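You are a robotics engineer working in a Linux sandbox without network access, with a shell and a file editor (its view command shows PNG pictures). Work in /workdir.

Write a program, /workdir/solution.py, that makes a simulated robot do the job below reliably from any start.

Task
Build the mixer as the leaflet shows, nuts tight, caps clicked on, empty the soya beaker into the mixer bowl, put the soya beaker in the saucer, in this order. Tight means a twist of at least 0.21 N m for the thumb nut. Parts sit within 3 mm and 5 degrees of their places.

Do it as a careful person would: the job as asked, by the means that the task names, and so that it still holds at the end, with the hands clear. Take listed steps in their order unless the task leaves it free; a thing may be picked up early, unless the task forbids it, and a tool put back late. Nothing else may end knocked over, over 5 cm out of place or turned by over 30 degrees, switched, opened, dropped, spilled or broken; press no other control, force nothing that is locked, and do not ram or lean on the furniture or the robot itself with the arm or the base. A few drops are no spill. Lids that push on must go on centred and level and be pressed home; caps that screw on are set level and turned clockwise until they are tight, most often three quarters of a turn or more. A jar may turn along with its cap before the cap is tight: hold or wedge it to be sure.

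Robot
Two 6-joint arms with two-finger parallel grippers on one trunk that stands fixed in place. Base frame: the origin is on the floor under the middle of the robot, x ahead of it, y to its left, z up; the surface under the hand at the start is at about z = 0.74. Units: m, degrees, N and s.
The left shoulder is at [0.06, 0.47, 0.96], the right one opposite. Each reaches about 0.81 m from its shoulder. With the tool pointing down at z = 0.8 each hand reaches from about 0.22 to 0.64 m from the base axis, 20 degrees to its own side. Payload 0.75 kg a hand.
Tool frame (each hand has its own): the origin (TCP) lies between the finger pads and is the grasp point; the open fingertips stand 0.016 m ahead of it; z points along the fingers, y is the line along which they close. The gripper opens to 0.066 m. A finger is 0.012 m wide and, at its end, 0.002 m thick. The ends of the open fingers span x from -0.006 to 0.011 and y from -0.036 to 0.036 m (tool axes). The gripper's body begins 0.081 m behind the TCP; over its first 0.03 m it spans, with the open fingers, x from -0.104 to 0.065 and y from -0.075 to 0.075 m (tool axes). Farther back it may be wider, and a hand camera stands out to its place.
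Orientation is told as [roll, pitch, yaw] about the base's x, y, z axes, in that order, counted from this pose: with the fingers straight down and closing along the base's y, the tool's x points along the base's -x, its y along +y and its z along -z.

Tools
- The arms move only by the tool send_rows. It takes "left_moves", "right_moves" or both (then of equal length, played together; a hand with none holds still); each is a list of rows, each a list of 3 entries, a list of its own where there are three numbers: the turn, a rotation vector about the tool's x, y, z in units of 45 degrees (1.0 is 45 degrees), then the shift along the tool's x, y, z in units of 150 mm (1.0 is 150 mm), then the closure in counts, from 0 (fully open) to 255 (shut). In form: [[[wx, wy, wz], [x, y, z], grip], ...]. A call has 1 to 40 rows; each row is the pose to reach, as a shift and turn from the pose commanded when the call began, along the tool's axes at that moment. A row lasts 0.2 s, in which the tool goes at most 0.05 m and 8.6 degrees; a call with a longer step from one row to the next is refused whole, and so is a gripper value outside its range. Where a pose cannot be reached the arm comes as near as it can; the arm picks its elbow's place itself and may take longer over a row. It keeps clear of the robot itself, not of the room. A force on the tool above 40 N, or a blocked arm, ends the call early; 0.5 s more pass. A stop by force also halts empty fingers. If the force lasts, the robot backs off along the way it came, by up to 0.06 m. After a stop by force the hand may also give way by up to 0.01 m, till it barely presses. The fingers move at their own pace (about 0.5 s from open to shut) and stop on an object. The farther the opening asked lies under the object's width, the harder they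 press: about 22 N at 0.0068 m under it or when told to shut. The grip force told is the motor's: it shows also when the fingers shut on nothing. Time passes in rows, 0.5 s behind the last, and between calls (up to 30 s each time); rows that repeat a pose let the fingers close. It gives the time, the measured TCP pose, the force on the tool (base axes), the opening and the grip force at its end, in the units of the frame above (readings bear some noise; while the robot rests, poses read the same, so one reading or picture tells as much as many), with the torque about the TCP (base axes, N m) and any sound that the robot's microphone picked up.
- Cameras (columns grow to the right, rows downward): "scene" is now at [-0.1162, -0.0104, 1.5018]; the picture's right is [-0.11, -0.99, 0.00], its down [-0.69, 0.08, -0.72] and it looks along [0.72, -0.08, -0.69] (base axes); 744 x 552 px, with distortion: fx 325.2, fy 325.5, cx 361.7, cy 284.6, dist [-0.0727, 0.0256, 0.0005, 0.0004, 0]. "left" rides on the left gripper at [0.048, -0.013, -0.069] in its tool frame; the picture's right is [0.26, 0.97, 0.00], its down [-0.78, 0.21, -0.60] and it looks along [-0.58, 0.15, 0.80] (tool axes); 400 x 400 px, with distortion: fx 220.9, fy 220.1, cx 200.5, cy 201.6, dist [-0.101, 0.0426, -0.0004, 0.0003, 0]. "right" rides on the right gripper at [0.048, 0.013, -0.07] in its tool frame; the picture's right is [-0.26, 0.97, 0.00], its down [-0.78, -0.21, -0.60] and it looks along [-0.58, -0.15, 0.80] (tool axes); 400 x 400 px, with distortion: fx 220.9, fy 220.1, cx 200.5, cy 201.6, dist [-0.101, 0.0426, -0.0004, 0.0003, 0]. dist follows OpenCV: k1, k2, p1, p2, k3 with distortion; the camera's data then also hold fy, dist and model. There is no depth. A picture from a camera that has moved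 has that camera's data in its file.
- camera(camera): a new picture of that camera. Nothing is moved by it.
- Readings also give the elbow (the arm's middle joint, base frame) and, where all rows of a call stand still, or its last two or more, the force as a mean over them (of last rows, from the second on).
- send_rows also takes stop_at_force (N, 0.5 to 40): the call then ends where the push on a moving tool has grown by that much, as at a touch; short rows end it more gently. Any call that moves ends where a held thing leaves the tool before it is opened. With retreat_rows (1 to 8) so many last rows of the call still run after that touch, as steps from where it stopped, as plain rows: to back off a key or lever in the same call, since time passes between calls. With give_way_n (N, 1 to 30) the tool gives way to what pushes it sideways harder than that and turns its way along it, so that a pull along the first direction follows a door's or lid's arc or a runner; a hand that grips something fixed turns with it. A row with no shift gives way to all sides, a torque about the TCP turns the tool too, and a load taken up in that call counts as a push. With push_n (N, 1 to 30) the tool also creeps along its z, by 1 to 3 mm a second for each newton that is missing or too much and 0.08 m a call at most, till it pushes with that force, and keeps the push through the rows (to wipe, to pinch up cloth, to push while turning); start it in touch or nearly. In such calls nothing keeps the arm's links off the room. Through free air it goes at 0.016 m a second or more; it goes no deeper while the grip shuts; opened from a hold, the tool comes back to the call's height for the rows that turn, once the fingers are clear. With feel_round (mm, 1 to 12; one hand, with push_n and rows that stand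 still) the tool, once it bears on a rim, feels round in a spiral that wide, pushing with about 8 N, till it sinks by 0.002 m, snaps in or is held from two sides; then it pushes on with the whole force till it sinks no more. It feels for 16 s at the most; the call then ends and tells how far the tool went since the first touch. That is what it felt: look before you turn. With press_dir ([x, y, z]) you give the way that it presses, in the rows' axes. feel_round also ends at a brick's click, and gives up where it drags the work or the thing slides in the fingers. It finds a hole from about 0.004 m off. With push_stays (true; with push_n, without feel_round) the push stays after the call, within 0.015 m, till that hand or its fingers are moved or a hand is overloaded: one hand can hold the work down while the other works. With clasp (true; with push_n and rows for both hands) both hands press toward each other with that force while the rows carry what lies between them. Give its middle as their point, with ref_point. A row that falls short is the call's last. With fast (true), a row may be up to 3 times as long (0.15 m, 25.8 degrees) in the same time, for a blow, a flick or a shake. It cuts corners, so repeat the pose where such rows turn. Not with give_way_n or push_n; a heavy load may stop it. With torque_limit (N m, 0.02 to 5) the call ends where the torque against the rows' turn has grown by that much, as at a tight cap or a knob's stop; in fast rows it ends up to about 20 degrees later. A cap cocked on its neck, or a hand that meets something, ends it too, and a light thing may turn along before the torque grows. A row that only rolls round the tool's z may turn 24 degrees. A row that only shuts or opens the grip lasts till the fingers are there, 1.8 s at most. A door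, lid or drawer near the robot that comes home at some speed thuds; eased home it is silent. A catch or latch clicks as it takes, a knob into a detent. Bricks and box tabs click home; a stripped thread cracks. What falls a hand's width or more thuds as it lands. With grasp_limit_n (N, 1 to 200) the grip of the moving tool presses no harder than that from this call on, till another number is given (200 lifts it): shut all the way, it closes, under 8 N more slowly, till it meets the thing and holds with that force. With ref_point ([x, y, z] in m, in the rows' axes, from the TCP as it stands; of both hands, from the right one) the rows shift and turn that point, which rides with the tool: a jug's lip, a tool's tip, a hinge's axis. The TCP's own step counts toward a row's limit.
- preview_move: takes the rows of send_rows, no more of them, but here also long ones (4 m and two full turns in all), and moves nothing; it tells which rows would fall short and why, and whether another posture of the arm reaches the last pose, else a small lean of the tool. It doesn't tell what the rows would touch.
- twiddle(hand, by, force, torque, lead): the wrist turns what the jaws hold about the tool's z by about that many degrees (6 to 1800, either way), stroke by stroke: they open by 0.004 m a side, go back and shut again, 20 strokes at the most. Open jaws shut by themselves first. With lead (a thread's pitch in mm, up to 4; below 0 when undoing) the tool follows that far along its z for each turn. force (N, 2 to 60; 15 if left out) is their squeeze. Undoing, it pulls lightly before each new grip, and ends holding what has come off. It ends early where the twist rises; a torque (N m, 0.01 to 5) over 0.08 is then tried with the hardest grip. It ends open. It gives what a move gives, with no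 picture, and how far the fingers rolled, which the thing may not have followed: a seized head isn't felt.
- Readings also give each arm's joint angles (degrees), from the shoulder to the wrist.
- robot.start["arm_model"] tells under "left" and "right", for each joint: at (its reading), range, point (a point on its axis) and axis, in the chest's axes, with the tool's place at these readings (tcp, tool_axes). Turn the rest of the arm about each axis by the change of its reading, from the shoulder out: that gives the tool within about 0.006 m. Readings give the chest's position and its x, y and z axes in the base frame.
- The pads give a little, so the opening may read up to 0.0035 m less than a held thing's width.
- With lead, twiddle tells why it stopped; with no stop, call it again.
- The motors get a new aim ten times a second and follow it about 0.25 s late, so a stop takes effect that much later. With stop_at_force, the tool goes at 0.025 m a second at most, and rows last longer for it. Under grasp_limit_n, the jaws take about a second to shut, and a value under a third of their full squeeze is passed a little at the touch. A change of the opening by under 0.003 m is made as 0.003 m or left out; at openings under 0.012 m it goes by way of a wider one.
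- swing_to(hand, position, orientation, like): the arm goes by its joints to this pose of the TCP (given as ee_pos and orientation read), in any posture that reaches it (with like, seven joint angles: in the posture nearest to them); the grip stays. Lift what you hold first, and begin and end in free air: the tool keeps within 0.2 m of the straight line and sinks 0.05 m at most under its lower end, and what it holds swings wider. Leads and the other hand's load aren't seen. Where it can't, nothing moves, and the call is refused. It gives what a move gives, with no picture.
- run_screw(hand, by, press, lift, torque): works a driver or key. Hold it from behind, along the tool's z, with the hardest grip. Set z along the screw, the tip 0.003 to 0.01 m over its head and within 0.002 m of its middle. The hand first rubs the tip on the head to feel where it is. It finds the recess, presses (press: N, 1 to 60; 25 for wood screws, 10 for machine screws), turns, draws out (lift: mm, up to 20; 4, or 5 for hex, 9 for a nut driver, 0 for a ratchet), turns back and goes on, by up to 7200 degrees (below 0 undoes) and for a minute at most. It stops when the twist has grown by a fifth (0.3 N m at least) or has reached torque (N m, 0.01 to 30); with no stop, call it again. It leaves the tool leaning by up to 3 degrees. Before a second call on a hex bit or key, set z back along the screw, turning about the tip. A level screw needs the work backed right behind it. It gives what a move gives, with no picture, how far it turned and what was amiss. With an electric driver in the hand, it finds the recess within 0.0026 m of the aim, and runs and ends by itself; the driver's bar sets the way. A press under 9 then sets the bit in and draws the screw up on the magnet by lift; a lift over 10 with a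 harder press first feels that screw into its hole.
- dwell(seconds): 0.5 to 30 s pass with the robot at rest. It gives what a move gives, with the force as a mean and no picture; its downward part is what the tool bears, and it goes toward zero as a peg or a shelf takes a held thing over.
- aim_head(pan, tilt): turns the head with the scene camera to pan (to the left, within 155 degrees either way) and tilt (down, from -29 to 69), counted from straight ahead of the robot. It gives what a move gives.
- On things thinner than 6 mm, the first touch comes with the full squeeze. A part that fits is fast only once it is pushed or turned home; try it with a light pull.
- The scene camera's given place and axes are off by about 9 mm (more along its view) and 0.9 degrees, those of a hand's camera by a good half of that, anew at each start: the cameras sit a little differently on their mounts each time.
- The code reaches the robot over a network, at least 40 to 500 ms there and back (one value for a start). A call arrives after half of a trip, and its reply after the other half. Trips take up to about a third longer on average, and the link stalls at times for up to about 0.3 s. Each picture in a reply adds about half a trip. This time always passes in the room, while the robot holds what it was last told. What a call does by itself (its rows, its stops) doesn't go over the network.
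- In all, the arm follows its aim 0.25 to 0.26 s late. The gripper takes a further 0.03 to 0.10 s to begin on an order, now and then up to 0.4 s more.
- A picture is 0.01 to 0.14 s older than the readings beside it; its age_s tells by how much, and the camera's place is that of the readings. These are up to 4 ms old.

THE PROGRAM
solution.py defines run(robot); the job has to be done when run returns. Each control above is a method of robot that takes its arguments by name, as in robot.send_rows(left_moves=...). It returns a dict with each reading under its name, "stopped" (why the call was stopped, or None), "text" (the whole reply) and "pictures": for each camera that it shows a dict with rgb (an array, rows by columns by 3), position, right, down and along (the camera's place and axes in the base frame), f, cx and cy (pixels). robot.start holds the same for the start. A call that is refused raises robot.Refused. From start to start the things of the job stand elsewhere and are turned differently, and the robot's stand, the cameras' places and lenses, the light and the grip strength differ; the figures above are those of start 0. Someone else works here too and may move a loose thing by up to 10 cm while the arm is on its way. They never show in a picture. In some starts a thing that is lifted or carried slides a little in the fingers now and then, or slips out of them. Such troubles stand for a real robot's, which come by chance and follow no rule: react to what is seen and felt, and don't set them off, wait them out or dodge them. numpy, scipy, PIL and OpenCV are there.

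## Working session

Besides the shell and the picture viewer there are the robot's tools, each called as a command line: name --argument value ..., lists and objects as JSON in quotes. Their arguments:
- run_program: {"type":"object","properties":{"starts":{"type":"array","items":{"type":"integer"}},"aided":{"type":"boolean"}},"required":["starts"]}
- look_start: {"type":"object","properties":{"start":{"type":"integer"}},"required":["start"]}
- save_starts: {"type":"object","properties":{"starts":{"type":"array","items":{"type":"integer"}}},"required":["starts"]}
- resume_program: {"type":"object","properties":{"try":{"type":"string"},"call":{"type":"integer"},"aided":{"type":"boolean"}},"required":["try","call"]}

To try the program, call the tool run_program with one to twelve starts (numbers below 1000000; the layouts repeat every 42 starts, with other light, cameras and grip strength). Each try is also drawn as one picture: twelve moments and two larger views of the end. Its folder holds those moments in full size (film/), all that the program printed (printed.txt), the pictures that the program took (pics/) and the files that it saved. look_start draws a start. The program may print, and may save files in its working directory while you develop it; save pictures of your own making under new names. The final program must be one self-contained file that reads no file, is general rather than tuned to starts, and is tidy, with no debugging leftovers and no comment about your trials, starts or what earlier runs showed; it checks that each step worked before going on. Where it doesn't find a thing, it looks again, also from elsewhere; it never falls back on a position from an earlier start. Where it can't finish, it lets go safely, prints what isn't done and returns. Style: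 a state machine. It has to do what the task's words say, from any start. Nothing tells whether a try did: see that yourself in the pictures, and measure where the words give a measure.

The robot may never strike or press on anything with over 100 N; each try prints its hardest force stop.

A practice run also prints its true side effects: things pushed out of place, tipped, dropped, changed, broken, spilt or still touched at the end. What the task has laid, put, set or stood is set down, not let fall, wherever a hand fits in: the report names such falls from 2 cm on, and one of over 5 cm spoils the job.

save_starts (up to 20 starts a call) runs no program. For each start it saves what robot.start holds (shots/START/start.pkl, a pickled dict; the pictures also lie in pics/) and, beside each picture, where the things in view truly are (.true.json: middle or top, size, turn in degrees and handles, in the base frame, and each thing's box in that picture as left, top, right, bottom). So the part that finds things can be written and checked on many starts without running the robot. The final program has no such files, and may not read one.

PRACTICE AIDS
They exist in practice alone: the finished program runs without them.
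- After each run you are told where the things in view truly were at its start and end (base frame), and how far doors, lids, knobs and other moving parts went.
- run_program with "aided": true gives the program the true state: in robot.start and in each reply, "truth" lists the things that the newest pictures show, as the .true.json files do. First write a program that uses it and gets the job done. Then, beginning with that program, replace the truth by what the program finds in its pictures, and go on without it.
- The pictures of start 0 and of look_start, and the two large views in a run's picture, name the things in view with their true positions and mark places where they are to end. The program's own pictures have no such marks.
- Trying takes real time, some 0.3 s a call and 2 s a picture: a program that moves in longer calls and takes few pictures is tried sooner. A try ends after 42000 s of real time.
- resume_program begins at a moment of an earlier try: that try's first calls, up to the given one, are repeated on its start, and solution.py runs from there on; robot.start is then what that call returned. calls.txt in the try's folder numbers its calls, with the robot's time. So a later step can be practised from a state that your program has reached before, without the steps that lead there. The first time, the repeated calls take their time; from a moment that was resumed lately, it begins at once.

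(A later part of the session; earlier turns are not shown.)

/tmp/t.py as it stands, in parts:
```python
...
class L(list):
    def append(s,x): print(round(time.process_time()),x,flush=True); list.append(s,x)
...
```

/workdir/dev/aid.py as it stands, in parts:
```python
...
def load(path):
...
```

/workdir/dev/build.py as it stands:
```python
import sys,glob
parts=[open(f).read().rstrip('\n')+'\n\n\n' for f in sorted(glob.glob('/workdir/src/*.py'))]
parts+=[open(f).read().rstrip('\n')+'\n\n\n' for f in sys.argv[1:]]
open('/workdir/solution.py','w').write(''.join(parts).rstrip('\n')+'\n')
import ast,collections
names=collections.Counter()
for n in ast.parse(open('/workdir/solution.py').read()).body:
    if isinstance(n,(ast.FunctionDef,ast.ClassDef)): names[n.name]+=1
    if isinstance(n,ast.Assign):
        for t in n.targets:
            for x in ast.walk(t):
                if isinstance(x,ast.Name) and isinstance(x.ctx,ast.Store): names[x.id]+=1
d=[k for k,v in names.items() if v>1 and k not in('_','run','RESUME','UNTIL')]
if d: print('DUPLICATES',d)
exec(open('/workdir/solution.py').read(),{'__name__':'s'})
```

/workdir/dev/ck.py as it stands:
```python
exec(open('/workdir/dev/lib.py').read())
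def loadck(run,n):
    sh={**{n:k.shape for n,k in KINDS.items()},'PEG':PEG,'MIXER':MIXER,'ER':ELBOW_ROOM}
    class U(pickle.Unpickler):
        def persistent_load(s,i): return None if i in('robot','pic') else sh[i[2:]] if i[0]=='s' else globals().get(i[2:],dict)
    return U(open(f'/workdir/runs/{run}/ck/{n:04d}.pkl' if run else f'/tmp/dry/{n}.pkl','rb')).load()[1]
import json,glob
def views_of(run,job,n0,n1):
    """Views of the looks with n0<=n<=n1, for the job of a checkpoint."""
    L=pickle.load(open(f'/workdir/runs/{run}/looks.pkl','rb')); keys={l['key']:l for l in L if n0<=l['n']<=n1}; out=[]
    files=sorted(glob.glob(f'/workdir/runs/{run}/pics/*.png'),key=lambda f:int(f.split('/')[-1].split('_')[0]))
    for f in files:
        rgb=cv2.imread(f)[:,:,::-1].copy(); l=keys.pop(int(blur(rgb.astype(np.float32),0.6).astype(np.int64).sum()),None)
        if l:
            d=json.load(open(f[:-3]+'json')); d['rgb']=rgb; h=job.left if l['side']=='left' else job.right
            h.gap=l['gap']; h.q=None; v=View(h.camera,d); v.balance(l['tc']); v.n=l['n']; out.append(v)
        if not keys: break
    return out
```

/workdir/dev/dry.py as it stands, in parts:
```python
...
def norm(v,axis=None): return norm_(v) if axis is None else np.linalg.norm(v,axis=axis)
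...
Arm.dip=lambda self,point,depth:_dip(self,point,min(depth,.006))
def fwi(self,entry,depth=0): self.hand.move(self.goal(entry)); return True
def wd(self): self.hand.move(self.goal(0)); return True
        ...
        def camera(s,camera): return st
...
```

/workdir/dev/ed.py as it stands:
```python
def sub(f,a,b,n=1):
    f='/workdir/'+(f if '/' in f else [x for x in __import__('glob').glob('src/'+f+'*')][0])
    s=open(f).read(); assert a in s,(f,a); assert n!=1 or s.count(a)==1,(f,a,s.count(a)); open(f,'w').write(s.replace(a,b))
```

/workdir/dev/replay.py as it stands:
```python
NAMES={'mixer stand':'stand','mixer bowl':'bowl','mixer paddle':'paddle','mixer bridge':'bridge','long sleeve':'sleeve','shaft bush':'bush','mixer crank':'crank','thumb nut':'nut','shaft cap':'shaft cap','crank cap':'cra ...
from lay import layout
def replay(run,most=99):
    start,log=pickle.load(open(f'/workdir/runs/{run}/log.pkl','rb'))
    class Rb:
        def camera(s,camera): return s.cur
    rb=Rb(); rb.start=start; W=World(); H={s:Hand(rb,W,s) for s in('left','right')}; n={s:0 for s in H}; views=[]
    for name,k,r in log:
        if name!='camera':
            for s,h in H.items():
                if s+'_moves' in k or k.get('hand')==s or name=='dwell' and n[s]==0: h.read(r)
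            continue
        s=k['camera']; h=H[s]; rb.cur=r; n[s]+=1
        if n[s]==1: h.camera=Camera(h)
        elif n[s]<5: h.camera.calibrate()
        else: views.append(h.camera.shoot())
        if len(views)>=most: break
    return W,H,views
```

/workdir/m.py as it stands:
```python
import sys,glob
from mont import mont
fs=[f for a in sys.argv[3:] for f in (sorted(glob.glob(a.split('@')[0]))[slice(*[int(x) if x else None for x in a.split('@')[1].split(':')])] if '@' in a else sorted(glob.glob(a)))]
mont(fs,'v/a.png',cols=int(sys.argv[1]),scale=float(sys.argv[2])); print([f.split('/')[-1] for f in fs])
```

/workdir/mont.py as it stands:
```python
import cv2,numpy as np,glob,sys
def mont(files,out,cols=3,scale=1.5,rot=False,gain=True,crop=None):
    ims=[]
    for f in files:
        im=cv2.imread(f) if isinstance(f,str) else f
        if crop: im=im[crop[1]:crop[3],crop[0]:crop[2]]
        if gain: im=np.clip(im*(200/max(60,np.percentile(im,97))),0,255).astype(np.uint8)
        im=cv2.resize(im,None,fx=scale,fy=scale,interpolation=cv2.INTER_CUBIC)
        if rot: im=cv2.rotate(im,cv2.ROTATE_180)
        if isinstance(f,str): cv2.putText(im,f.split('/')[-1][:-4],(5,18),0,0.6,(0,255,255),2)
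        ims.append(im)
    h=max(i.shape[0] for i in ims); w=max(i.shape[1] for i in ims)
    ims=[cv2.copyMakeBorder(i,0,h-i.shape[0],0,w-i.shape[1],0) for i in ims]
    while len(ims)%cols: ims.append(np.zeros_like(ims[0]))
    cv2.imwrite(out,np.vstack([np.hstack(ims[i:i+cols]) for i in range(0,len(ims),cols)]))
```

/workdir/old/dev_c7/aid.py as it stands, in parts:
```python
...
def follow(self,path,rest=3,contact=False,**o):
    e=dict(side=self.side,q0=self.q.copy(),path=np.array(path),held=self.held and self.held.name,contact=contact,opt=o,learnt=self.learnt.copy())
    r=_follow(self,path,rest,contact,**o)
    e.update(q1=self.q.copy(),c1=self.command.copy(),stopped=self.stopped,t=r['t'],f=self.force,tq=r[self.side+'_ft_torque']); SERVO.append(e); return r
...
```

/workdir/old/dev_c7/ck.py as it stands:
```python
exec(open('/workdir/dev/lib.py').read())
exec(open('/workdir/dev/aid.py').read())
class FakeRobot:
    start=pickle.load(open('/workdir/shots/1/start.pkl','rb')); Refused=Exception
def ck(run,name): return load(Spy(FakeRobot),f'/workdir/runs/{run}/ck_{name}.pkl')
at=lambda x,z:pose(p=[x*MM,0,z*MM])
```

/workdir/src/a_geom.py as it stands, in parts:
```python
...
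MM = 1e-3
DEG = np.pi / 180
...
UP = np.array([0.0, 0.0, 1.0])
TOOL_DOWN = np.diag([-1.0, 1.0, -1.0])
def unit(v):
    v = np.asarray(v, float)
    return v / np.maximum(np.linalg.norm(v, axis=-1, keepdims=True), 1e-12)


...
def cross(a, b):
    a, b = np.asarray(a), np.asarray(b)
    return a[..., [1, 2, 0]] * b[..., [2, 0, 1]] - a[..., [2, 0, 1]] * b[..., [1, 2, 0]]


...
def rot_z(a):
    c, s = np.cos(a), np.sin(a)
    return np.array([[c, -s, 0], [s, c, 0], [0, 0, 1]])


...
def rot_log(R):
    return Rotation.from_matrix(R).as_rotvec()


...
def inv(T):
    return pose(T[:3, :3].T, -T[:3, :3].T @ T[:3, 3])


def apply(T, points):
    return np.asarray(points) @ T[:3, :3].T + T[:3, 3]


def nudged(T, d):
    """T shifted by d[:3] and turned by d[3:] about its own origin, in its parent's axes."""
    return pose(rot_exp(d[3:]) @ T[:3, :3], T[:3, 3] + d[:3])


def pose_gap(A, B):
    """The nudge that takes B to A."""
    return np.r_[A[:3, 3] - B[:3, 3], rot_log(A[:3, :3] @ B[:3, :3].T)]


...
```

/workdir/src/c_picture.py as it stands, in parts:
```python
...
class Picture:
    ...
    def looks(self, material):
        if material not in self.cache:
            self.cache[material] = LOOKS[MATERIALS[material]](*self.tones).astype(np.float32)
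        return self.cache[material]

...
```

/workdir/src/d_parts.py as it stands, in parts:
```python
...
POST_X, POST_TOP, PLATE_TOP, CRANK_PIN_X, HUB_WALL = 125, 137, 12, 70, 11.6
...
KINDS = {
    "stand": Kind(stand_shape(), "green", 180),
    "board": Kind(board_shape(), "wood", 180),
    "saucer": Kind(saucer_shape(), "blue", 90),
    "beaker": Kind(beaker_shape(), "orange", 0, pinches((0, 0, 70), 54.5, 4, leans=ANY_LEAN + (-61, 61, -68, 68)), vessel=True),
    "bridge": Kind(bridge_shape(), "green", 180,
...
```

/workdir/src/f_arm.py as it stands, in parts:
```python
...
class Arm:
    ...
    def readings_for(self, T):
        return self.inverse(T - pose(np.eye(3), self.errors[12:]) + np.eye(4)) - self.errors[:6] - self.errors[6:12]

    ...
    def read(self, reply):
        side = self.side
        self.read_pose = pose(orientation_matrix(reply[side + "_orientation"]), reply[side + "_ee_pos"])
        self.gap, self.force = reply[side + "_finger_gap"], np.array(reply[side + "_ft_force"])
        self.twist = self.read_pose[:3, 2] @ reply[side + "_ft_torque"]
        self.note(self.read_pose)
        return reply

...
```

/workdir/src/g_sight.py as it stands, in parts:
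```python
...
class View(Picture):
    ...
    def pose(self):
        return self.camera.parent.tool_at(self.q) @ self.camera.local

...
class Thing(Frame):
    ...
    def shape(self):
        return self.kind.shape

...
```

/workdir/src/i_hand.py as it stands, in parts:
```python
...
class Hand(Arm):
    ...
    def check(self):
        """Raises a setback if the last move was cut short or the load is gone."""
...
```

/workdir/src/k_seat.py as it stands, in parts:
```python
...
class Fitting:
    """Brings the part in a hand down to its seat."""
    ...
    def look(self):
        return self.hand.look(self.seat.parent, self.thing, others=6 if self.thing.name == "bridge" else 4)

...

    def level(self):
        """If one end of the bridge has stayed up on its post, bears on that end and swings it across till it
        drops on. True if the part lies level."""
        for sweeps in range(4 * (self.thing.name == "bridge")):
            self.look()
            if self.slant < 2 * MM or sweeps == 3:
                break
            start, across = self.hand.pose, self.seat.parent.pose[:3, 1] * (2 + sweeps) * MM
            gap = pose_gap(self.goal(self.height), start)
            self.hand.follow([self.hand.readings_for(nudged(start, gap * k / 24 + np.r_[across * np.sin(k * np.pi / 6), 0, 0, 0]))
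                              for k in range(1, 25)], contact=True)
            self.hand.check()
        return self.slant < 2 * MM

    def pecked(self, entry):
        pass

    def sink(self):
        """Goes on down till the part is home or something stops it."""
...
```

resume_program --try "063_start19" --call 351 --aided true

```text
start 19: the program ran to its end; ended at 907 s after 105 calls; force stops 0; side effects: none; picture: runs/064_start19/film.png
truly, at the start (base frame, m): mixer stand middle [0.474, -0.086, 0.808], turned 172.0 degrees; mixer bowl middle [0.485, 0.165, 0.776], turned 48.0 degrees; mixer paddle middle [0.595, -0.303, 0.807], turned -90.0 degrees; mixer bridge middle [0.257, -0.054, 0.745], turned -79.0 degrees; long sleeve middle [0.319, -0.278, 0.795], turned -73.0 degrees; long sleeve middle [0.336, -0.335, 0.795], turned -73.0 degrees; shaft bush middle [0.436, -0.494, 0.75], turned -52.0 degrees; mixer crank middle [0.507, -0.449, 0.757], turned -108.0 degrees; thumb nut middle [0.272, -0.386, 0.755], turned 103.0 degrees; thumb nut middle [0.467, -0.238, 0.747], turned 83.0 degrees; shaft cap middle [0.452, -0.416, 0.748], turned -88.0 degrees; crank cap middle [0.352, -0.244, 0.755], turned -32.0 degrees; soya beaker middle [0.294, 0.141, 0.783], turned -90.0 degrees; saucer top [0.315, 0.362, 0.744], turned -74.0 degrees; saucer middle [0.315, 0.362, 0.746], turned -74.0 degrees; peg board middle [0.314, -0.358, 0.753], turned -73.0 degrees
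truly, at the end (base frame, m): mixer stand middle [0.437, -0.155, 0.808], turned 141.0 degrees; mixer bowl middle [0.436, -0.154, 0.79], turned 42.0 degrees; mixer paddle middle [0.437, -0.154, 0.825], turned -38.0 degrees; mixer bridge middle [0.438, -0.156, 0.854], turned 141.0 degrees; long sleeve middle [0.535, -0.234, 0.801], turned -75.0 degrees; long sleeve middle [0.34, -0.077, 0.801], turned -33.0 degrees; shaft bush middle [0.436, -0.494, 0.75], turned -52.0 degrees; mixer crank middle [0.507, -0.449, 0.757], turned -108.0 degrees; thumb nut middle [0.272, -0.386, 0.755], turned 103.0 degrees; thumb nut middle [0.444, -0.334, 0.747], turned 69.0 degrees; shaft cap middle [0.452, -0.416, 0.748], turned -88.0 degrees; crank cap middle [0.563, -0.488, 0.751], turned 150.0 degrees; soya beaker middle [0.294, 0.141, 0.783], turned -90.0 degrees; saucer top [0.315, 0.362, 0.744], turned -74.0 degrees; peg board middle [0.313, -0.358, 0.753], turned -73.0 degrees; saucer middle [0.315, 0.362, 0.746], turned -74.0 degrees
```

```bash
cd /workdir && sed -i 's/^def fwi(self,entry,depth=0): self.hand.move(self.goal(entry))/def fwi(self): self.hand.move(self.goal(self.seat.entry))/' dev/dry.py; cut -c1-140 runs/064_start19/dev.log; S=2 python tr.py 064_start19 360 460 bridge sleeve bowl | cut -c1-230; python m.py 3 0.6 $(ls runs/064_start19/look/* | awk -F/ '$NF+0>=363' | head -3)
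```

```text
  351 == fetch (fit the bridge) t 0
  351   pick bridge right cost 0.1 lean 0 w 42 [ 465.2 -576.3  745. ] -> [ 434.1 -156.   849.7]
  362    gap 41.2 in hand [ 1.2  0.3 -0.2] turn [ 0.  -0.  -0.1]
  362 == fit (fit the bridge) t 726
  380    peck off [0. 0.] rim 28.0 slant 1.0 at [ 0.5  0.1 27.6]
  385    peck off [0. 0.] rim 27.6 slant 0.6 at [-0.1  0.7 27.6]
  387    peck off [1.4 0. ] rim 27.6 slant 0.4 at [ 0.6  0.3 27.7]
  392    peck off [-1.4  0. ] rim 28.0 slant 0.9 at [-0.9 -1.1 27.9]
  396    peck off [0.7 1.2] rim 27.9 slant 0.7 at [-0.1  0.8 27.8]
  401    peck off [-0.7 -1.2] rim 27.8 slant 0.6 at [ 0.3 -0.7 27.5]
  407    peck off [-0.7  1.2] rim 27.8 slant 1.3 at [-2.1  0.7 27.6]
  413     slant 3.3 [ 0.4  1.2 23.4]
  415     slant 3.2 [ 1.3  2.  23.3]
  417     slant 2.6 [ 0.9  1.8 22.5]
  419     slant 3.6 [ 1.2  1.9 21.6]
  419    peck off [ 0.7 -1.2] rim 28.1 slant 3.6 at [ 1.2  1.9 21.6]
  421     slant 3.7 [ 1.  -0.4 31.3]
  424    peck off [0. 0.] rim 28.3 slant 0.3 at [-0.6  0.9 27.7]
  429    peck off [2.2 1.2] rim 28.7 slant 0.1 at [ 1.   2.3 28.5]
  434    peck off [-2.4  0.6] rim 28.6 slant 0.0 at [-2.6 -0.8 28.6]
  440     slant 2.4 [ 1.9 -0.1 26.7]
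  444     slant 4.0 [ 1.7 -1.  17.8]
  446    peck off [ 1.3 -2.2] rim 28.9 slant 1.4 at [ 1.7  0.1 18.5]
  452    let go at [ 2.5 -2.7  0.2] seen True [-1.6  0.8  0.7]
  452 == check_seat (fit the bridge) t 900
  456 stand [ 432.8 -154.9  140.9] t 906 setbacks 0
362 | bridge* [28.9 -418.9 -34.1] tilt[0.4 0.3] yaw180 T[32.0 -417.0 -32.0] t0 y0 | sleeve [-97.7 78.6 -9.1] tilt[-0.1 -0.3] yaw141 T[-97.0 78.0 -7.0] t0 y-33 | bowl [-1.7 -0.1 -21.4] tilt[-0.1 0.1] yaw141 T[-1.0 1.0 -18.0] t0 y42
367 | bridge* [22.2 24.2 113.4] tilt[-0.6 -0.3] yaw-39 T[23.0 25.0 115.0] t0 y141 | sleeve [-97.9 78.3 -9.0] tilt[-0.1 -0.2] yaw141 T[-97.0 78.0 -7.0] t0 y-33 | bowl [-1.6 -0.1 -21.3] tilt[-0.1 0.1] yaw141 T[-1.0 1.0 -18.0] t0 y42
371 | bridge* [2.1 1.7 96.5] tilt[-0.1 -0.1] yaw-39 T[3.0 3.0 98.0] t0 y141 | sleeve [-97.6 78.5 -8.9] tilt[-0.1 -0.2] yaw141 T[-97.0 78.0 -7.0] t0 y-33 | bowl [-1.5 -0.2 -21.1] tilt[-0.2 0.1] yaw141 T[-1.0 1.0 -18.0] t0 y42 PBBBS
382 | bridge* [2.0 2.0 74.0] tilt[0.3 0.3] yaw-39 T[2.0 3.0 76.0] t1 y141 | sleeve [-97.4 78.7 -8.8] tilt[-0.1 -0.2] yaw141 T[-97.0 78.0 -7.0] t0 y-33 | bowl [-1.3 -0.2 -20.9] tilt[-0.3 0.1] yaw141 T[-1.0 1.0 -18.0] t0 y42 PBBBSB
398 | bridge* [0.6 2.0 73.9] tilt[0.0 -0.4] yaw-39 T[1.0 3.0 75.0] t0 y141 | sleeve [-97.3 78.9 -8.8] tilt[-0.1 -0.2] yaw141 T[-97.0 78.0 -7.0] t0 y-33 | bowl [-1.1 -0.3 -20.8] tilt[-0.3 0.0] yaw141 T[-1.0 1.0 -18.0] t0 y42 PBBBSB
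413 | bridge* [1.2 0.7 67.8] tilt[1.8 -0.2] yaw-40 T[2.0 2.0 70.0] t3 y140 | sleeve [-97.2 78.9 -8.8] tilt[-0.1 -0.2] yaw141 T[-97.0 78.0 -7.0] t0 y-33 | bowl [-1.0 -0.3 -20.8] tilt[-0.3 -0.0] yaw141 T[-1.0 1.0 -18.0] t0 y42 PBBBS
417 | bridge* [1.9 0.8 66.9] tilt[1.0 -0.7] yaw-40 T[2.0 2.0 69.0] t2 y140 | sleeve [-97.2 78.9 -8.9] tilt[-0.1 -0.2] yaw141 T[-97.0 78.0 -7.0] t0 y-33 | bowl [-0.9 -0.4 -20.7] tilt[-0.3 -0.0] yaw141 T[-1.0 1.0 -18.0] t0 y42 PBBBS
421 | bridge* [0.6 -1.0 75.7] tilt[1.3 -1.1] yaw-39 T[1.0 0.0 77.0] t2 y141 | sleeve [-97.2 78.9 -8.9] tilt[-0.1 -0.2] yaw141 T[-97.0 78.0 -7.0] t0 y-33 | bowl [-0.8 -0.4 -20.6] tilt[-0.3 -0.1] yaw142 T[-1.0 1.0 -18.0] t0 y42 PBBB
436 | bridge* [-1.2 3.2 77.0] tilt[0.5 0.4] yaw-39 T[-1.0 5.0 78.0] t1 y141 | sleeve [-97.3 78.8 -8.8] tilt[-0.1 -0.2] yaw141 T[-97.0 78.0 -7.0] t0 y-33 | bowl [-0.8 -0.4 -20.5] tilt[-0.3 -0.1] yaw142 T[-1.0 1.0 -18.0] t0 y42 PBBB
442 | bridge* [2.0 -1.2 72.5] tilt[0.1 -0.7] yaw-39 T[2.0 0.0 73.0] t1 y141 | sleeve [-97.4 78.7 -8.8] tilt[-0.1 -0.3] yaw141 T[-97.0 78.0 -7.0] t0 y-33 | bowl [-0.7 -0.5 -20.4] tilt[-0.3 -0.1] yaw142 T[-1.0 1.0 -18.0] t0 y42 PBBB
446 | bridge* [1.4 -1.1 62.9] tilt[0.4 -0.6] yaw-39 T[1.0 0.0 65.0] t3 y141 | sleeve [-97.4 78.7 -8.8] tilt[-0.1 -0.3] yaw141 T[-97.0 78.0 -7.0] t0 y-33 | bowl [-0.6 -0.5 -20.4] tilt[-0.3 -0.1] yaw142 T[-1.0 1.0 -18.0] t0 y42 PBBB
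455 | bridge [0.7 -1.4 44.9] tilt[0.1 -0.1] yaw-39 T[1.0 -1.0 46.0] t0 y141 | sleeve [-97.6 78.4 -8.8] tilt[-0.1 -0.2] yaw141 T[-97.0 78.0 -7.0] t0 y-33 | bowl [-0.6 -0.3 -20.3] tilt[-0.3 -0.1] yaw142 T[-1.0 1.0 -18.0] t0 y42 SBP
['0365.jpg', '0367.jpg', '0369.jpg']
```

View /workdir/v/a.png

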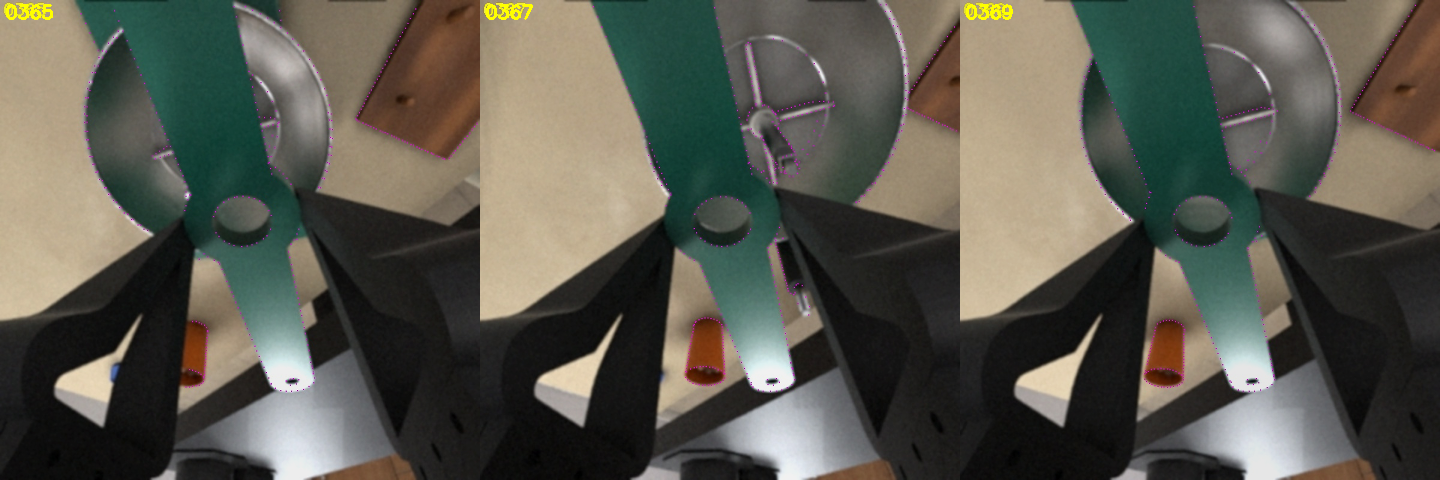

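```bash
cd /workdir && cat > dev/bias.py <<'E'
"""est-truth of a held part near its seat, relative to the stand, in the camera's horizontal axes"""
exec(open('/workdir/dev/lib.py').read())
import glob
NM={'mixer stand':'stand','mixer bowl':'bowl','mixer paddle':'paddle','mixer bridge':'bridge','long sleeve':'sleeve','shaft bush':'bush','mixer crank':'crank','thumb nut':'nut','shaft cap':'shaft cap','crank cap':'crank cap'}
res={}
for f in sorted(sum([glob.glob('runs/%s*/looks.pkl'%a) for a in sys.argv[1:]],[])):
    L=pickle.load(open(f,'rb')); acc={}
    for l in L:
        h=[e for e in l['est'] if e[2]]; S=[e for e in l['est'] if e[0]=='stand']
        if not h or not S or not l['truth'] or h[0][0] in('beaker','stand'): continue
        n,T=h[0][:2]; S=S[0][1]; m=apply(T,KINDS[n].shape.centre); sm=apply(S,KINDS['stand'].shape.centre); loc=apply(inv(S),m)
        if abs(loc[1])>0.008 or abs(loc[0])>0.135 or T[2,2]<.99: continue
        tr=[t for t in l['truth'] if NM.get(t['name'])==n and 'centre' in t]; ts=[t for t in l['truth'] if t['name']=='mixer stand']
        if not tr or not ts: continue
        t=min(tr,key=lambda t:norm(np.array(t['centre'])-m))
        d=(m-sm)-(np.array(t['centre'])-ts[0]['centre'])
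        fw=unit(-l['cam'][:3,1]*[1,1,0]*-1); fw=unit(l['cam'][:3,1]*[1,1,0]); rt=cross(fw,UP)
        acc.setdefault(n,[]).append([d@fw,d@rt,d[2]])
    for n,v in acc.items(): res.setdefault(n,[]).append(np.median(v,0)*1e3)
for n,v in res.items():
    v=np.array(v); print(n,len(v),'mean',v.mean(0).round(1),'sd',v.std(0).round(1),'| fwd',*v[:,0].round(1))
E
python dev/bias.py 051 054 062 063 064
```

```text
bowl 12 mean [-0.7 -1.3 -2.1] sd [2.3 2.2 2.8] | fwd -1.1 -1.7 -0.2 -1.6 -1.4 -1.0 -5.0 -0.2 5.6 -1.0 0.0 -0.6
paddle 12 mean [-0.6 -0.  -1.3] sd [0.6 0.5 1. ] | fwd -0.2 -1.1 -0.2 -0.9 0.7 0.0 -0.5 -1.3 -0.2 -1.4 -0.8 -1.3
sleeve 12 mean [-0.2  0.3 -1.8] sd [0.7 0.7 0.6] | fwd -0.5 -0.4 -0.0 -1.7 -0.9 0.3 1.0 -0.2 0.7 -0.1 -0.3 -0.4
bridge 13 mean [-0.2  0.  -1.9] sd [0.7 1.2 0.6] | fwd 0.0 -1.5 -0.6 -0.2 1.2 -0.6 0.3 0.0 0.1 -0.6 0.6 -0.3 -0.8
bush 11 mean [-0.6 -0.2 -1.5] sd [0.6 0.6 0.7] | fwd -0.6 0.2 -0.6 -1.4 -1.0 0.6 -0.6 -1.4 -0.3 -0.2 -1.1
nut 11 mean [ 1.  -0.2 -3.2] sd [1.1 0.9 1. ] | fwd 1.3 1.6 1.2 2.9 1.4 1.8 0.4 -0.1 0.3 1.7 -1.3
crank 9 mean [ 0.5  0.4 -1.8] sd [1.  0.6 0.8] | fwd -0.3 -0.1 1.2 0.6 -0.9 0.7 2.7 0.8 -0.2
crank cap 7 mean [ 0.5 -0.4 -0.1] sd [1.1 0.7 0.7] | fwd 0.2 -1.7 0.2 1.0 1.2 0.1 2.3
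shaft cap 6 mean [ 0.4  0.5 -2.8] sd [0.8 0.6 0.2] | fwd 0.6 1.6 0.9 -0.8 -0.3 0.2
```

```bash
cd /workdir && cat > /tmp/e.py <<'E'
exec(open('dev/ed.py').read())
s=open('src/k_seat.py').read()
a=s.index('    def level(self):'); b=s.index('    def pecked(self')
s=s[:a]+'''    def level(self):
        """If one end of the bridge has stayed up on its post, bears on that end and swings it round the other
        till it drops on. True if the part lies level."""
        hand = self.hand
        for sweeps in range(4 * (self.thing.name == "bridge")):
            self.look()
            if self.slant < 2 * MM or sweeps == 3:
                break
            pivot = min(apply(self.thing.pose, np.outer([1, -1], [POST_X * MM, 0, 0])), key=lambda end: end[2])
            start, gap, path = hand.pose, pose_gap(self.goal(self.height), hand.pose), []
            for k in range(1, 33):
                R = rot_z((1.5 + 0.6 * sweeps) * DEG * np.sin(k * np.pi / 8))
                path.append(hand.readings_for(pose(R, pivot - R @ pivot) @ nudged(start, gap * k / 32)))
            hand.follow(path, contact=True)
            hand.check()
        return self.slant < 2 * MM

'''+s[b:]
open('src/k_seat.py','w').write(s)
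E
python /tmp/e.py
cat > dev/x.py <<'E'
RESUME='/workdir/runs/063_start19/ck/0351.pkl'
UNTIL=lambda job,state: job.steps[4].done
_goal=Fitting.goal
def goal(F,h):
    T=_goal(F,h)
    return nudged(T,np.r_[1.6*MM,-1.3*MM,0,0,0,-1.0*DEG])
Fitting.goal=goal
E
python dev/build.py dev/aid.py dev/x.py
```

```text
(no output)
```

resume_program --try "063_start19" --call 351 --aided true

```text
start 19: the program ran to its end; ended at 934 s after 98 calls; force stops 0; side effects: none; picture: runs/065_start19/film.png
truly, at the start (base frame, m): mixer stand middle [0.474, -0.086, 0.808], turned 172.0 degrees; mixer bowl middle [0.485, 0.165, 0.776], turned 48.0 degrees; mixer paddle middle [0.595, -0.303, 0.807], turned -90.0 degrees; mixer bridge middle [0.257, -0.054, 0.745], turned -79.0 degrees; long sleeve middle [0.319, -0.278, 0.795], turned -73.0 degrees; long sleeve middle [0.336, -0.335, 0.795], turned -73.0 degrees; shaft bush middle [0.436, -0.494, 0.75], turned -52.0 degrees; mixer crank middle [0.507, -0.449, 0.757], turned -108.0 degrees; thumb nut middle [0.272, -0.386, 0.755], turned 103.0 degrees; thumb nut middle [0.467, -0.238, 0.747], turned 83.0 degrees; shaft cap middle [0.452, -0.416, 0.748], turned -88.0 degrees; crank cap middle [0.352, -0.244, 0.755], turned -32.0 degrees; soya beaker middle [0.294, 0.141, 0.783], turned -90.0 degrees; saucer top [0.315, 0.362, 0.744], turned -74.0 degrees; saucer middle [0.315, 0.362, 0.746], turned -74.0 degrees; peg board middle [0.314, -0.358, 0.753], turned -73.0 degrees
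truly, at the end (base frame, m): mixer stand middle [0.437, -0.155, 0.808], turned 141.0 degrees; mixer bowl middle [0.436, -0.154, 0.79], turned 42.0 degrees; mixer paddle middle [0.437, -0.153, 0.825], turned -39.0 degrees; mixer bridge middle [0.438, -0.155, 0.854], turned 141.0 degrees; long sleeve middle [0.535, -0.234, 0.802], turned -75.0 degrees; long sleeve middle [0.34, -0.077, 0.802], turned -33.0 degrees; shaft bush middle [0.436, -0.494, 0.75], turned -52.0 degrees; mixer crank middle [0.507, -0.449, 0.757], turned -108.0 degrees; thumb nut middle [0.272, -0.386, 0.755], turned 103.0 degrees; thumb nut middle [0.444, -0.334, 0.747], turned 69.0 degrees; shaft cap middle [0.452, -0.416, 0.748], turned -88.0 degrees; crank cap middle [0.563, -0.488, 0.751], turned 150.0 degrees; soya beaker middle [0.294, 0.141, 0.783], turned -90.0 degrees; saucer top [0.315, 0.362, 0.744], turned -74.0 degrees; peg board middle [0.313, -0.358, 0.753], turned -73.0 degrees; saucer middle [0.315, 0.362, 0.746], turned -74.0 degrees
```

```bash
cd /workdir && cut -c1-140 runs/065_start19/dev.log | tail -n +4
```

```text
  362 == fit (fit the bridge) t 726
  380     slant 1.6 [ 0.8  1.8 23.6]
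  382     slant 6.0 [ 0.1  3.6 19.2]
  384    look stand:None 0.00
  384     slant 4.6 [ 0.7  5.2 19.8]
  386     slant 2.4 [ 0.4  7.4 21.1]
  388    look stand:None 0.00
  388    peck off [0. 0.] rim 28.0 slant 0.4 at [ 0.4  7.1 21.9]
  393     slant 4.9 [ 0.9  0.8 19.2]
  395    look stand:None 0.00
  395     slant 4.2 [ 0.5  3.  19.5]
  397     slant 4.3 [ 0.2  3.  19.3]
  399     slant 3.1 [ 0.6  3.5 20.2]
  399    peck off [0. 0.] rim 22.0 slant 3.1 at [ 0.6  3.5 20.2]
  404    peck off [1.4 0. ] rim 20.9 slant 1.6 at [ 2.3  0.1 24.7]
  406     slant 2.2 [ 1.4  3.9 31.9]
  411     slant 2.8 [ 0.7  0.2 20.2]
  413     slant 3.4 [ 1.3  1.4 19.9]
  415     slant 5.9 [ 0.5  0.9 20. ]
  417     slant 8.0 [ 0.2  0.6 20.8]
  417    peck off [-1.4  0. ] rim 23.2 slant 8.0 at [ 0.2  0.6 20.8]
  422    peck off [0.7 1.2] rim 23.9 slant 0.2 at [ 2.   1.8 28.6]
  429    peck off [-0.7 -1.2] rim 25.7 slant 0.3 at [ 2.8 -4.5 28.2]
  433     slant 4.3 [-0.2  0.8 23.6]
  435     slant 5.0 [-0.6  2.2 23.8]
  437     slant 3.0 [-0.3  0.4 21.2]
  439     slant 1.8 [-0.4  0.5 18.7]
  439    peck off [-0.7  1.2] rim 26.9 slant 1.8 at [-0.4  0.5 18.7]
  445    let go at [ 1.5 -2.2  0.4] seen True [-0.1 -0.1  0.8]
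  445 == check_seat (fit the bridge) t 926
  449 stand [ 432.9 -155.6  140.9] t 934 setbacks 0
```

```bash
cd /workdir && python tr.py 065_start19 372 440 bridge | cut -c1-130; python m.py 4 0.5 runs/065_start19/look/{0380,0382,0384,0388}.jpg
```

```text
374 | bridge* [1.3 1.4 78.9] tilt[-0.2 -0.2] yaw-40 T[2.0 2.0 81.0] t0 y140 PBBBSB
380 | bridge* [1.9 1.0 68.0] tilt[1.3 0.4] yaw-40 T[3.0 2.0 70.0] t2 y140 PBBBSB
382 | bridge* [2.6 2.7 63.6] tilt[3.1 -0.6] yaw-41 T[3.0 4.0 66.0] t4 y139 PBSBBSB
384 | bridge* [3.9 3.4 64.2] tilt[1.3 -1.7] yaw-41 T[5.0 4.0 66.0] t4 y139 PBSBBB
386 | bridge* [4.9 5.3 65.5] tilt[-0.2 -1.9] yaw-43 T[5.0 7.0 67.0] t2 y137 PBSBBSB
388 | bridge* [4.7 5.2 66.3] tilt[-0.8 -0.6] yaw-43 T[5.0 6.0 68.0] t1 y137 PBSBBB
390 | bridge* [7.8 8.2 70.5] tilt[-0.8 -1.5] yaw-44 T[8.0 9.0 72.0] t1 y136 PBSBBSB
393 | bridge* [1.4 0.1 63.6] tilt[2.9 -0.1] yaw-40 T[1.0 1.0 65.0] t5 y140 PBBSB
395 | bridge* [2.4 1.9 63.9] tilt[1.5 -1.2] yaw-41 T[2.0 3.0 66.0] t4 y139 PBBB
397 | bridge* [2.2 2.1 63.7] tilt[1.6 -1.2] yaw-41 T[2.0 3.0 65.0] t4 y140 PBBSB
399 | bridge* [2.7 2.3 64.6] tilt[1.4 -0.6] yaw-41 T[3.0 3.0 66.0] t4 y139 PBBSB
401 | bridge* [1.9 1.1 70.8] tilt[0.4 0.2] yaw-40 T[2.0 2.0 73.0] t2 y140 PBNBSB
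406 | bridge* [3.5 2.2 76.3] tilt[-0.6 0.8] yaw-40 T[4.0 3.0 78.0] t1 y140 PBNBSB
411 | bridge* [0.9 -0.2 64.6] tilt[2.3 0.7] yaw-40 T[1.0 1.0 66.0] t4 y140 PBNBSB
413 | bridge* [2.0 0.2 64.3] tilt[1.4 -0.7] yaw-40 T[2.0 1.0 66.0] t4 y140 PBNBSB
415 | bridge* [1.1 0.3 64.4] tilt[2.4 -1.3] yaw-40 T[1.0 1.0 66.0] t4 y140 PBNBSB
417 | bridge* [0.8 0.2 65.2] tilt[3.5 -1.5] yaw-40 T[1.0 1.0 66.0] t4 y140 PBNBSB
419 | bridge* [1.7 0.2 72.0] tilt[0.4 -0.2] yaw-40 T[2.0 1.0 73.0] t1 y140 BNBSB
424 | bridge* [3.5 2.7 76.5] tilt[0.1 -0.1] yaw-40 T[4.0 3.0 77.0] t1 y140 BSNBSB
433 | bridge* [0.5 0.7 68.0] tilt[2.1 -0.6] yaw-40 T[1.0 1.0 69.0] t2 y140 PBNBSB
435 | bridge* [1.1 1.9 68.2] tilt[1.9 -1.3] yaw-40 T[2.0 2.0 69.0] t2 y140 PBNBSB
437 | bridge* [0.2 0.5 65.6] tilt[1.2 -0.8] yaw-39 T[1.0 1.0 67.0] t2 y141 PBNBSB
439 | bridge* [0.1 0.6 63.1] tilt[0.7 -0.5] yaw-39 T[1.0 1.0 64.0] t1 y141 PBNBSB
['0380.jpg', '0382.jpg', '0384.jpg', '0388.jpg']
```

View /workdir/v/a.png

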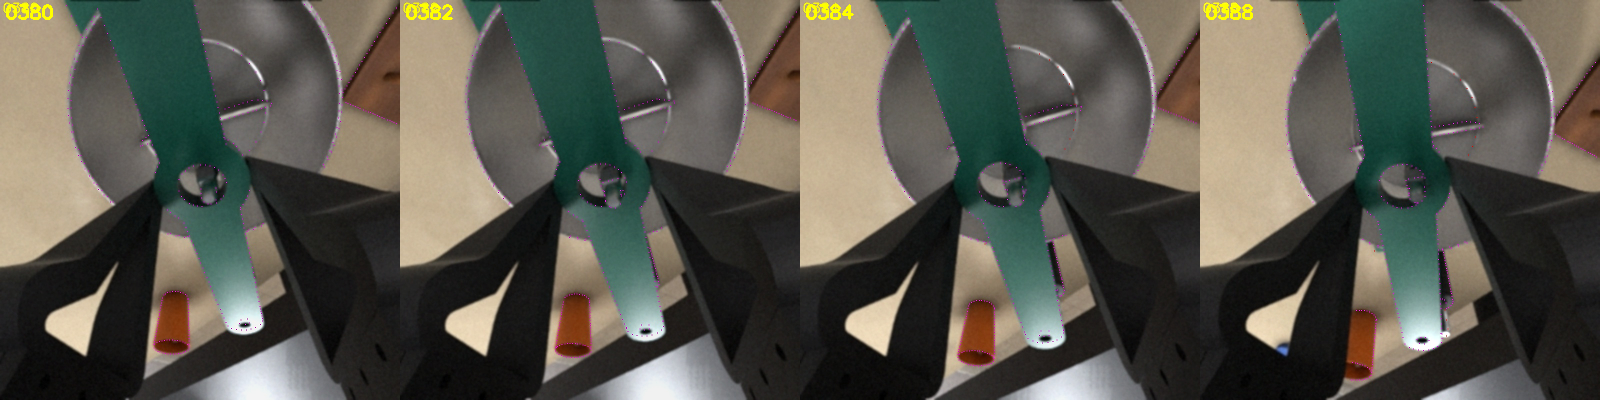

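```bash
cd /workdir && for r in runs/05[14]* runs/06[23]*; do awk -v r=$r '/== fit \(fit the bridge\)/{p=1;print r} /== check/{p=0} p&&/rattle|let go/{print}' $r/dev.log | cut -c1-70 | tr -s ' ' | tr '\n' ';'; echo; done | grep -v '^$' | cut -c6-260; python - <<'E'
exec(open('/workdir/dev/ck.py').read())
L=pickle.load(open('runs/065_start19/looks.pkl','rb')); job=loadck('063_start19',351); h=job.right
for l in L:
    e=[e for e in l['est'] if e[2]]
    if e and l['n']>370:
        tool=l['cam']@inv(h.camera.local); loc=inv(tool)@e[0][1]
        print(l['n'],(rot_log(loc[:3,:3]@TOOL_DOWN.T if loc[0,0]<0 else loc[:3,:3]@rot_z(np.pi)@TOOL_DOWN.T)/DEG).round(1),(loc[:3,3]*1e3).round(1),end=' | ')
E
```

```text
051_start71; 444 rattle 10.3 [ 3.6 2.2 10.3]; 449 rattle 9.0 [3.4 3. 8.7]; 454 rattle 7.5 [ 0.1 -0.3 3.4]; 459 let go at [-0.4 -1. -3.2] seen True [ 0.4 -0.6 0. ];
051_start76; 673 let go at [-2. -2.8 -0.2] seen False [ 1. -0.5 -0.5];
054_start85; 462 rattle 5.1 [-0.3 -0.8 -1. ]; 467 let go at [-0.3 -0.8 -1. ] seen True [0.1 0.7 0.1];
054_start88; 445 let go at [-1.7 -1.9 -0.7] seen True [ 1. -0.5 -0.3];
054_start89; 388 let go at [2.7 2.1 0.6] seen True [ 0.4 -2.1 0. ];
054_start94; 419 let go at [-2.1 -0.3 -0.3] seen True [-0.7 0.5 -0.3];
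062_start16; 725 let go at [ 0.1 1.3 -1.2] seen True [ 0.2 0.9 -0.2];
062_start8;runs/062_start8; 442 let go at [-1.7 -1.1 0. ] seen True [ 0.2 -0.2 0.2];
063_start12;runs/063_start12; 379 rattle 9.4 [-0.6 0.6 4.3]; 384 let go at [-1.3 1.4 -0.1] seen True [-1.4 2. 0.3];
063_start19; 445 rattle 18.4 [ 2.3 0.1 14.5]; 450 rattle 13.8 [ 1.8 1.7 13.8]; 455 rattle 14.4 [ 1.3 -0.1 13.8]; 460 rattle 14.0 [ 1. -0.4 13.6]; 465 rattle 13.6 [ 1.2 2.2 13.6]; 470 rattle 13.7 [ 1.4 2.6 13.4]; 473 let go at [ 1.4 2.6 13.4] seen True [-0
063_start25; 411 let go at [-1.5 1. -1.2] seen True [ 0.2 -0.4 -0.9];
063_start4; 355 let go at [ 0.6 0.7 -0.4] seen True [ 0.5 -0.5 0. ];
371 [ 0.1 -0.4 -0.2] [ 3.6  0.3 17.7] | 374 [ 0.2 -0.4 -0.2] [ 3.5  0.3 17.7] | 380 [-0.1 -1.5 -0.2] [ 3.2  0.3 18.1] | 382 [-0.2 -3.6 -0.1] [ 2.9  0.3 18.4] | 384 [-0.3 -5.8  0.3] [ 2.7  0.3 18.4] | 386 [ 0.2 -7.3  4. ] [ 1.8  0.3 17.9] | 388 [ 0.2 -7.4  8. ] [ 1.7  0.3 18.3] | 390 [ 0.1 -8.2  8.7] [ 1.8  0.3 18.3] | 393 [ -0.1 -10.9   9.2] [ 1.6  0.2 18.7] | 395 [ -0.2 -12.8   9.9] [ 1.5  0.2 18.9] | 397 [ -0.3 -15.   10.5] [ 1.2  0.2 18.9] | 399 [ -1.2 -16.7  12.2] [ 1.7  0.2 19.6] | 401 [ -1.7 -17.   12.1] [ 1.8  0.3 19.6] | 406 [ -1.7 -16.9  12. ] [ 1.9  0.3 19.3] | 411 [ -2.  -18.6  11.6] [ 1.6  0.3 19.3] | 413 [ -2.1 -20.3  11.3] [ 1.4  0.3 19.3] | 415 [ -2.5 -23.1  11.1] [ 1.2  0.3 18.9] | 417 [ -3.2 -27.2  10.8] [ 1.1  0.4 18.2] | 419 [ -3.5 -27.8  10.6] [ 0.9  0.5 18.2] | 424 [ -3.8 -27.8  10.5] [ 1.   0.5 18.2] | 433 [ -3.6 -29.3  10.5] [ 0.9  0.5 18. ] | 435 [ -3.6 -31.6  10.4] [ 0.8  0.5 17.5] | 437 [ -3.  -33.    9.1] [-0.5  0.4 17.2] | 439 [ -2.4 -33.7   7.8] [-2.3  0.4 16.5] | 
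```

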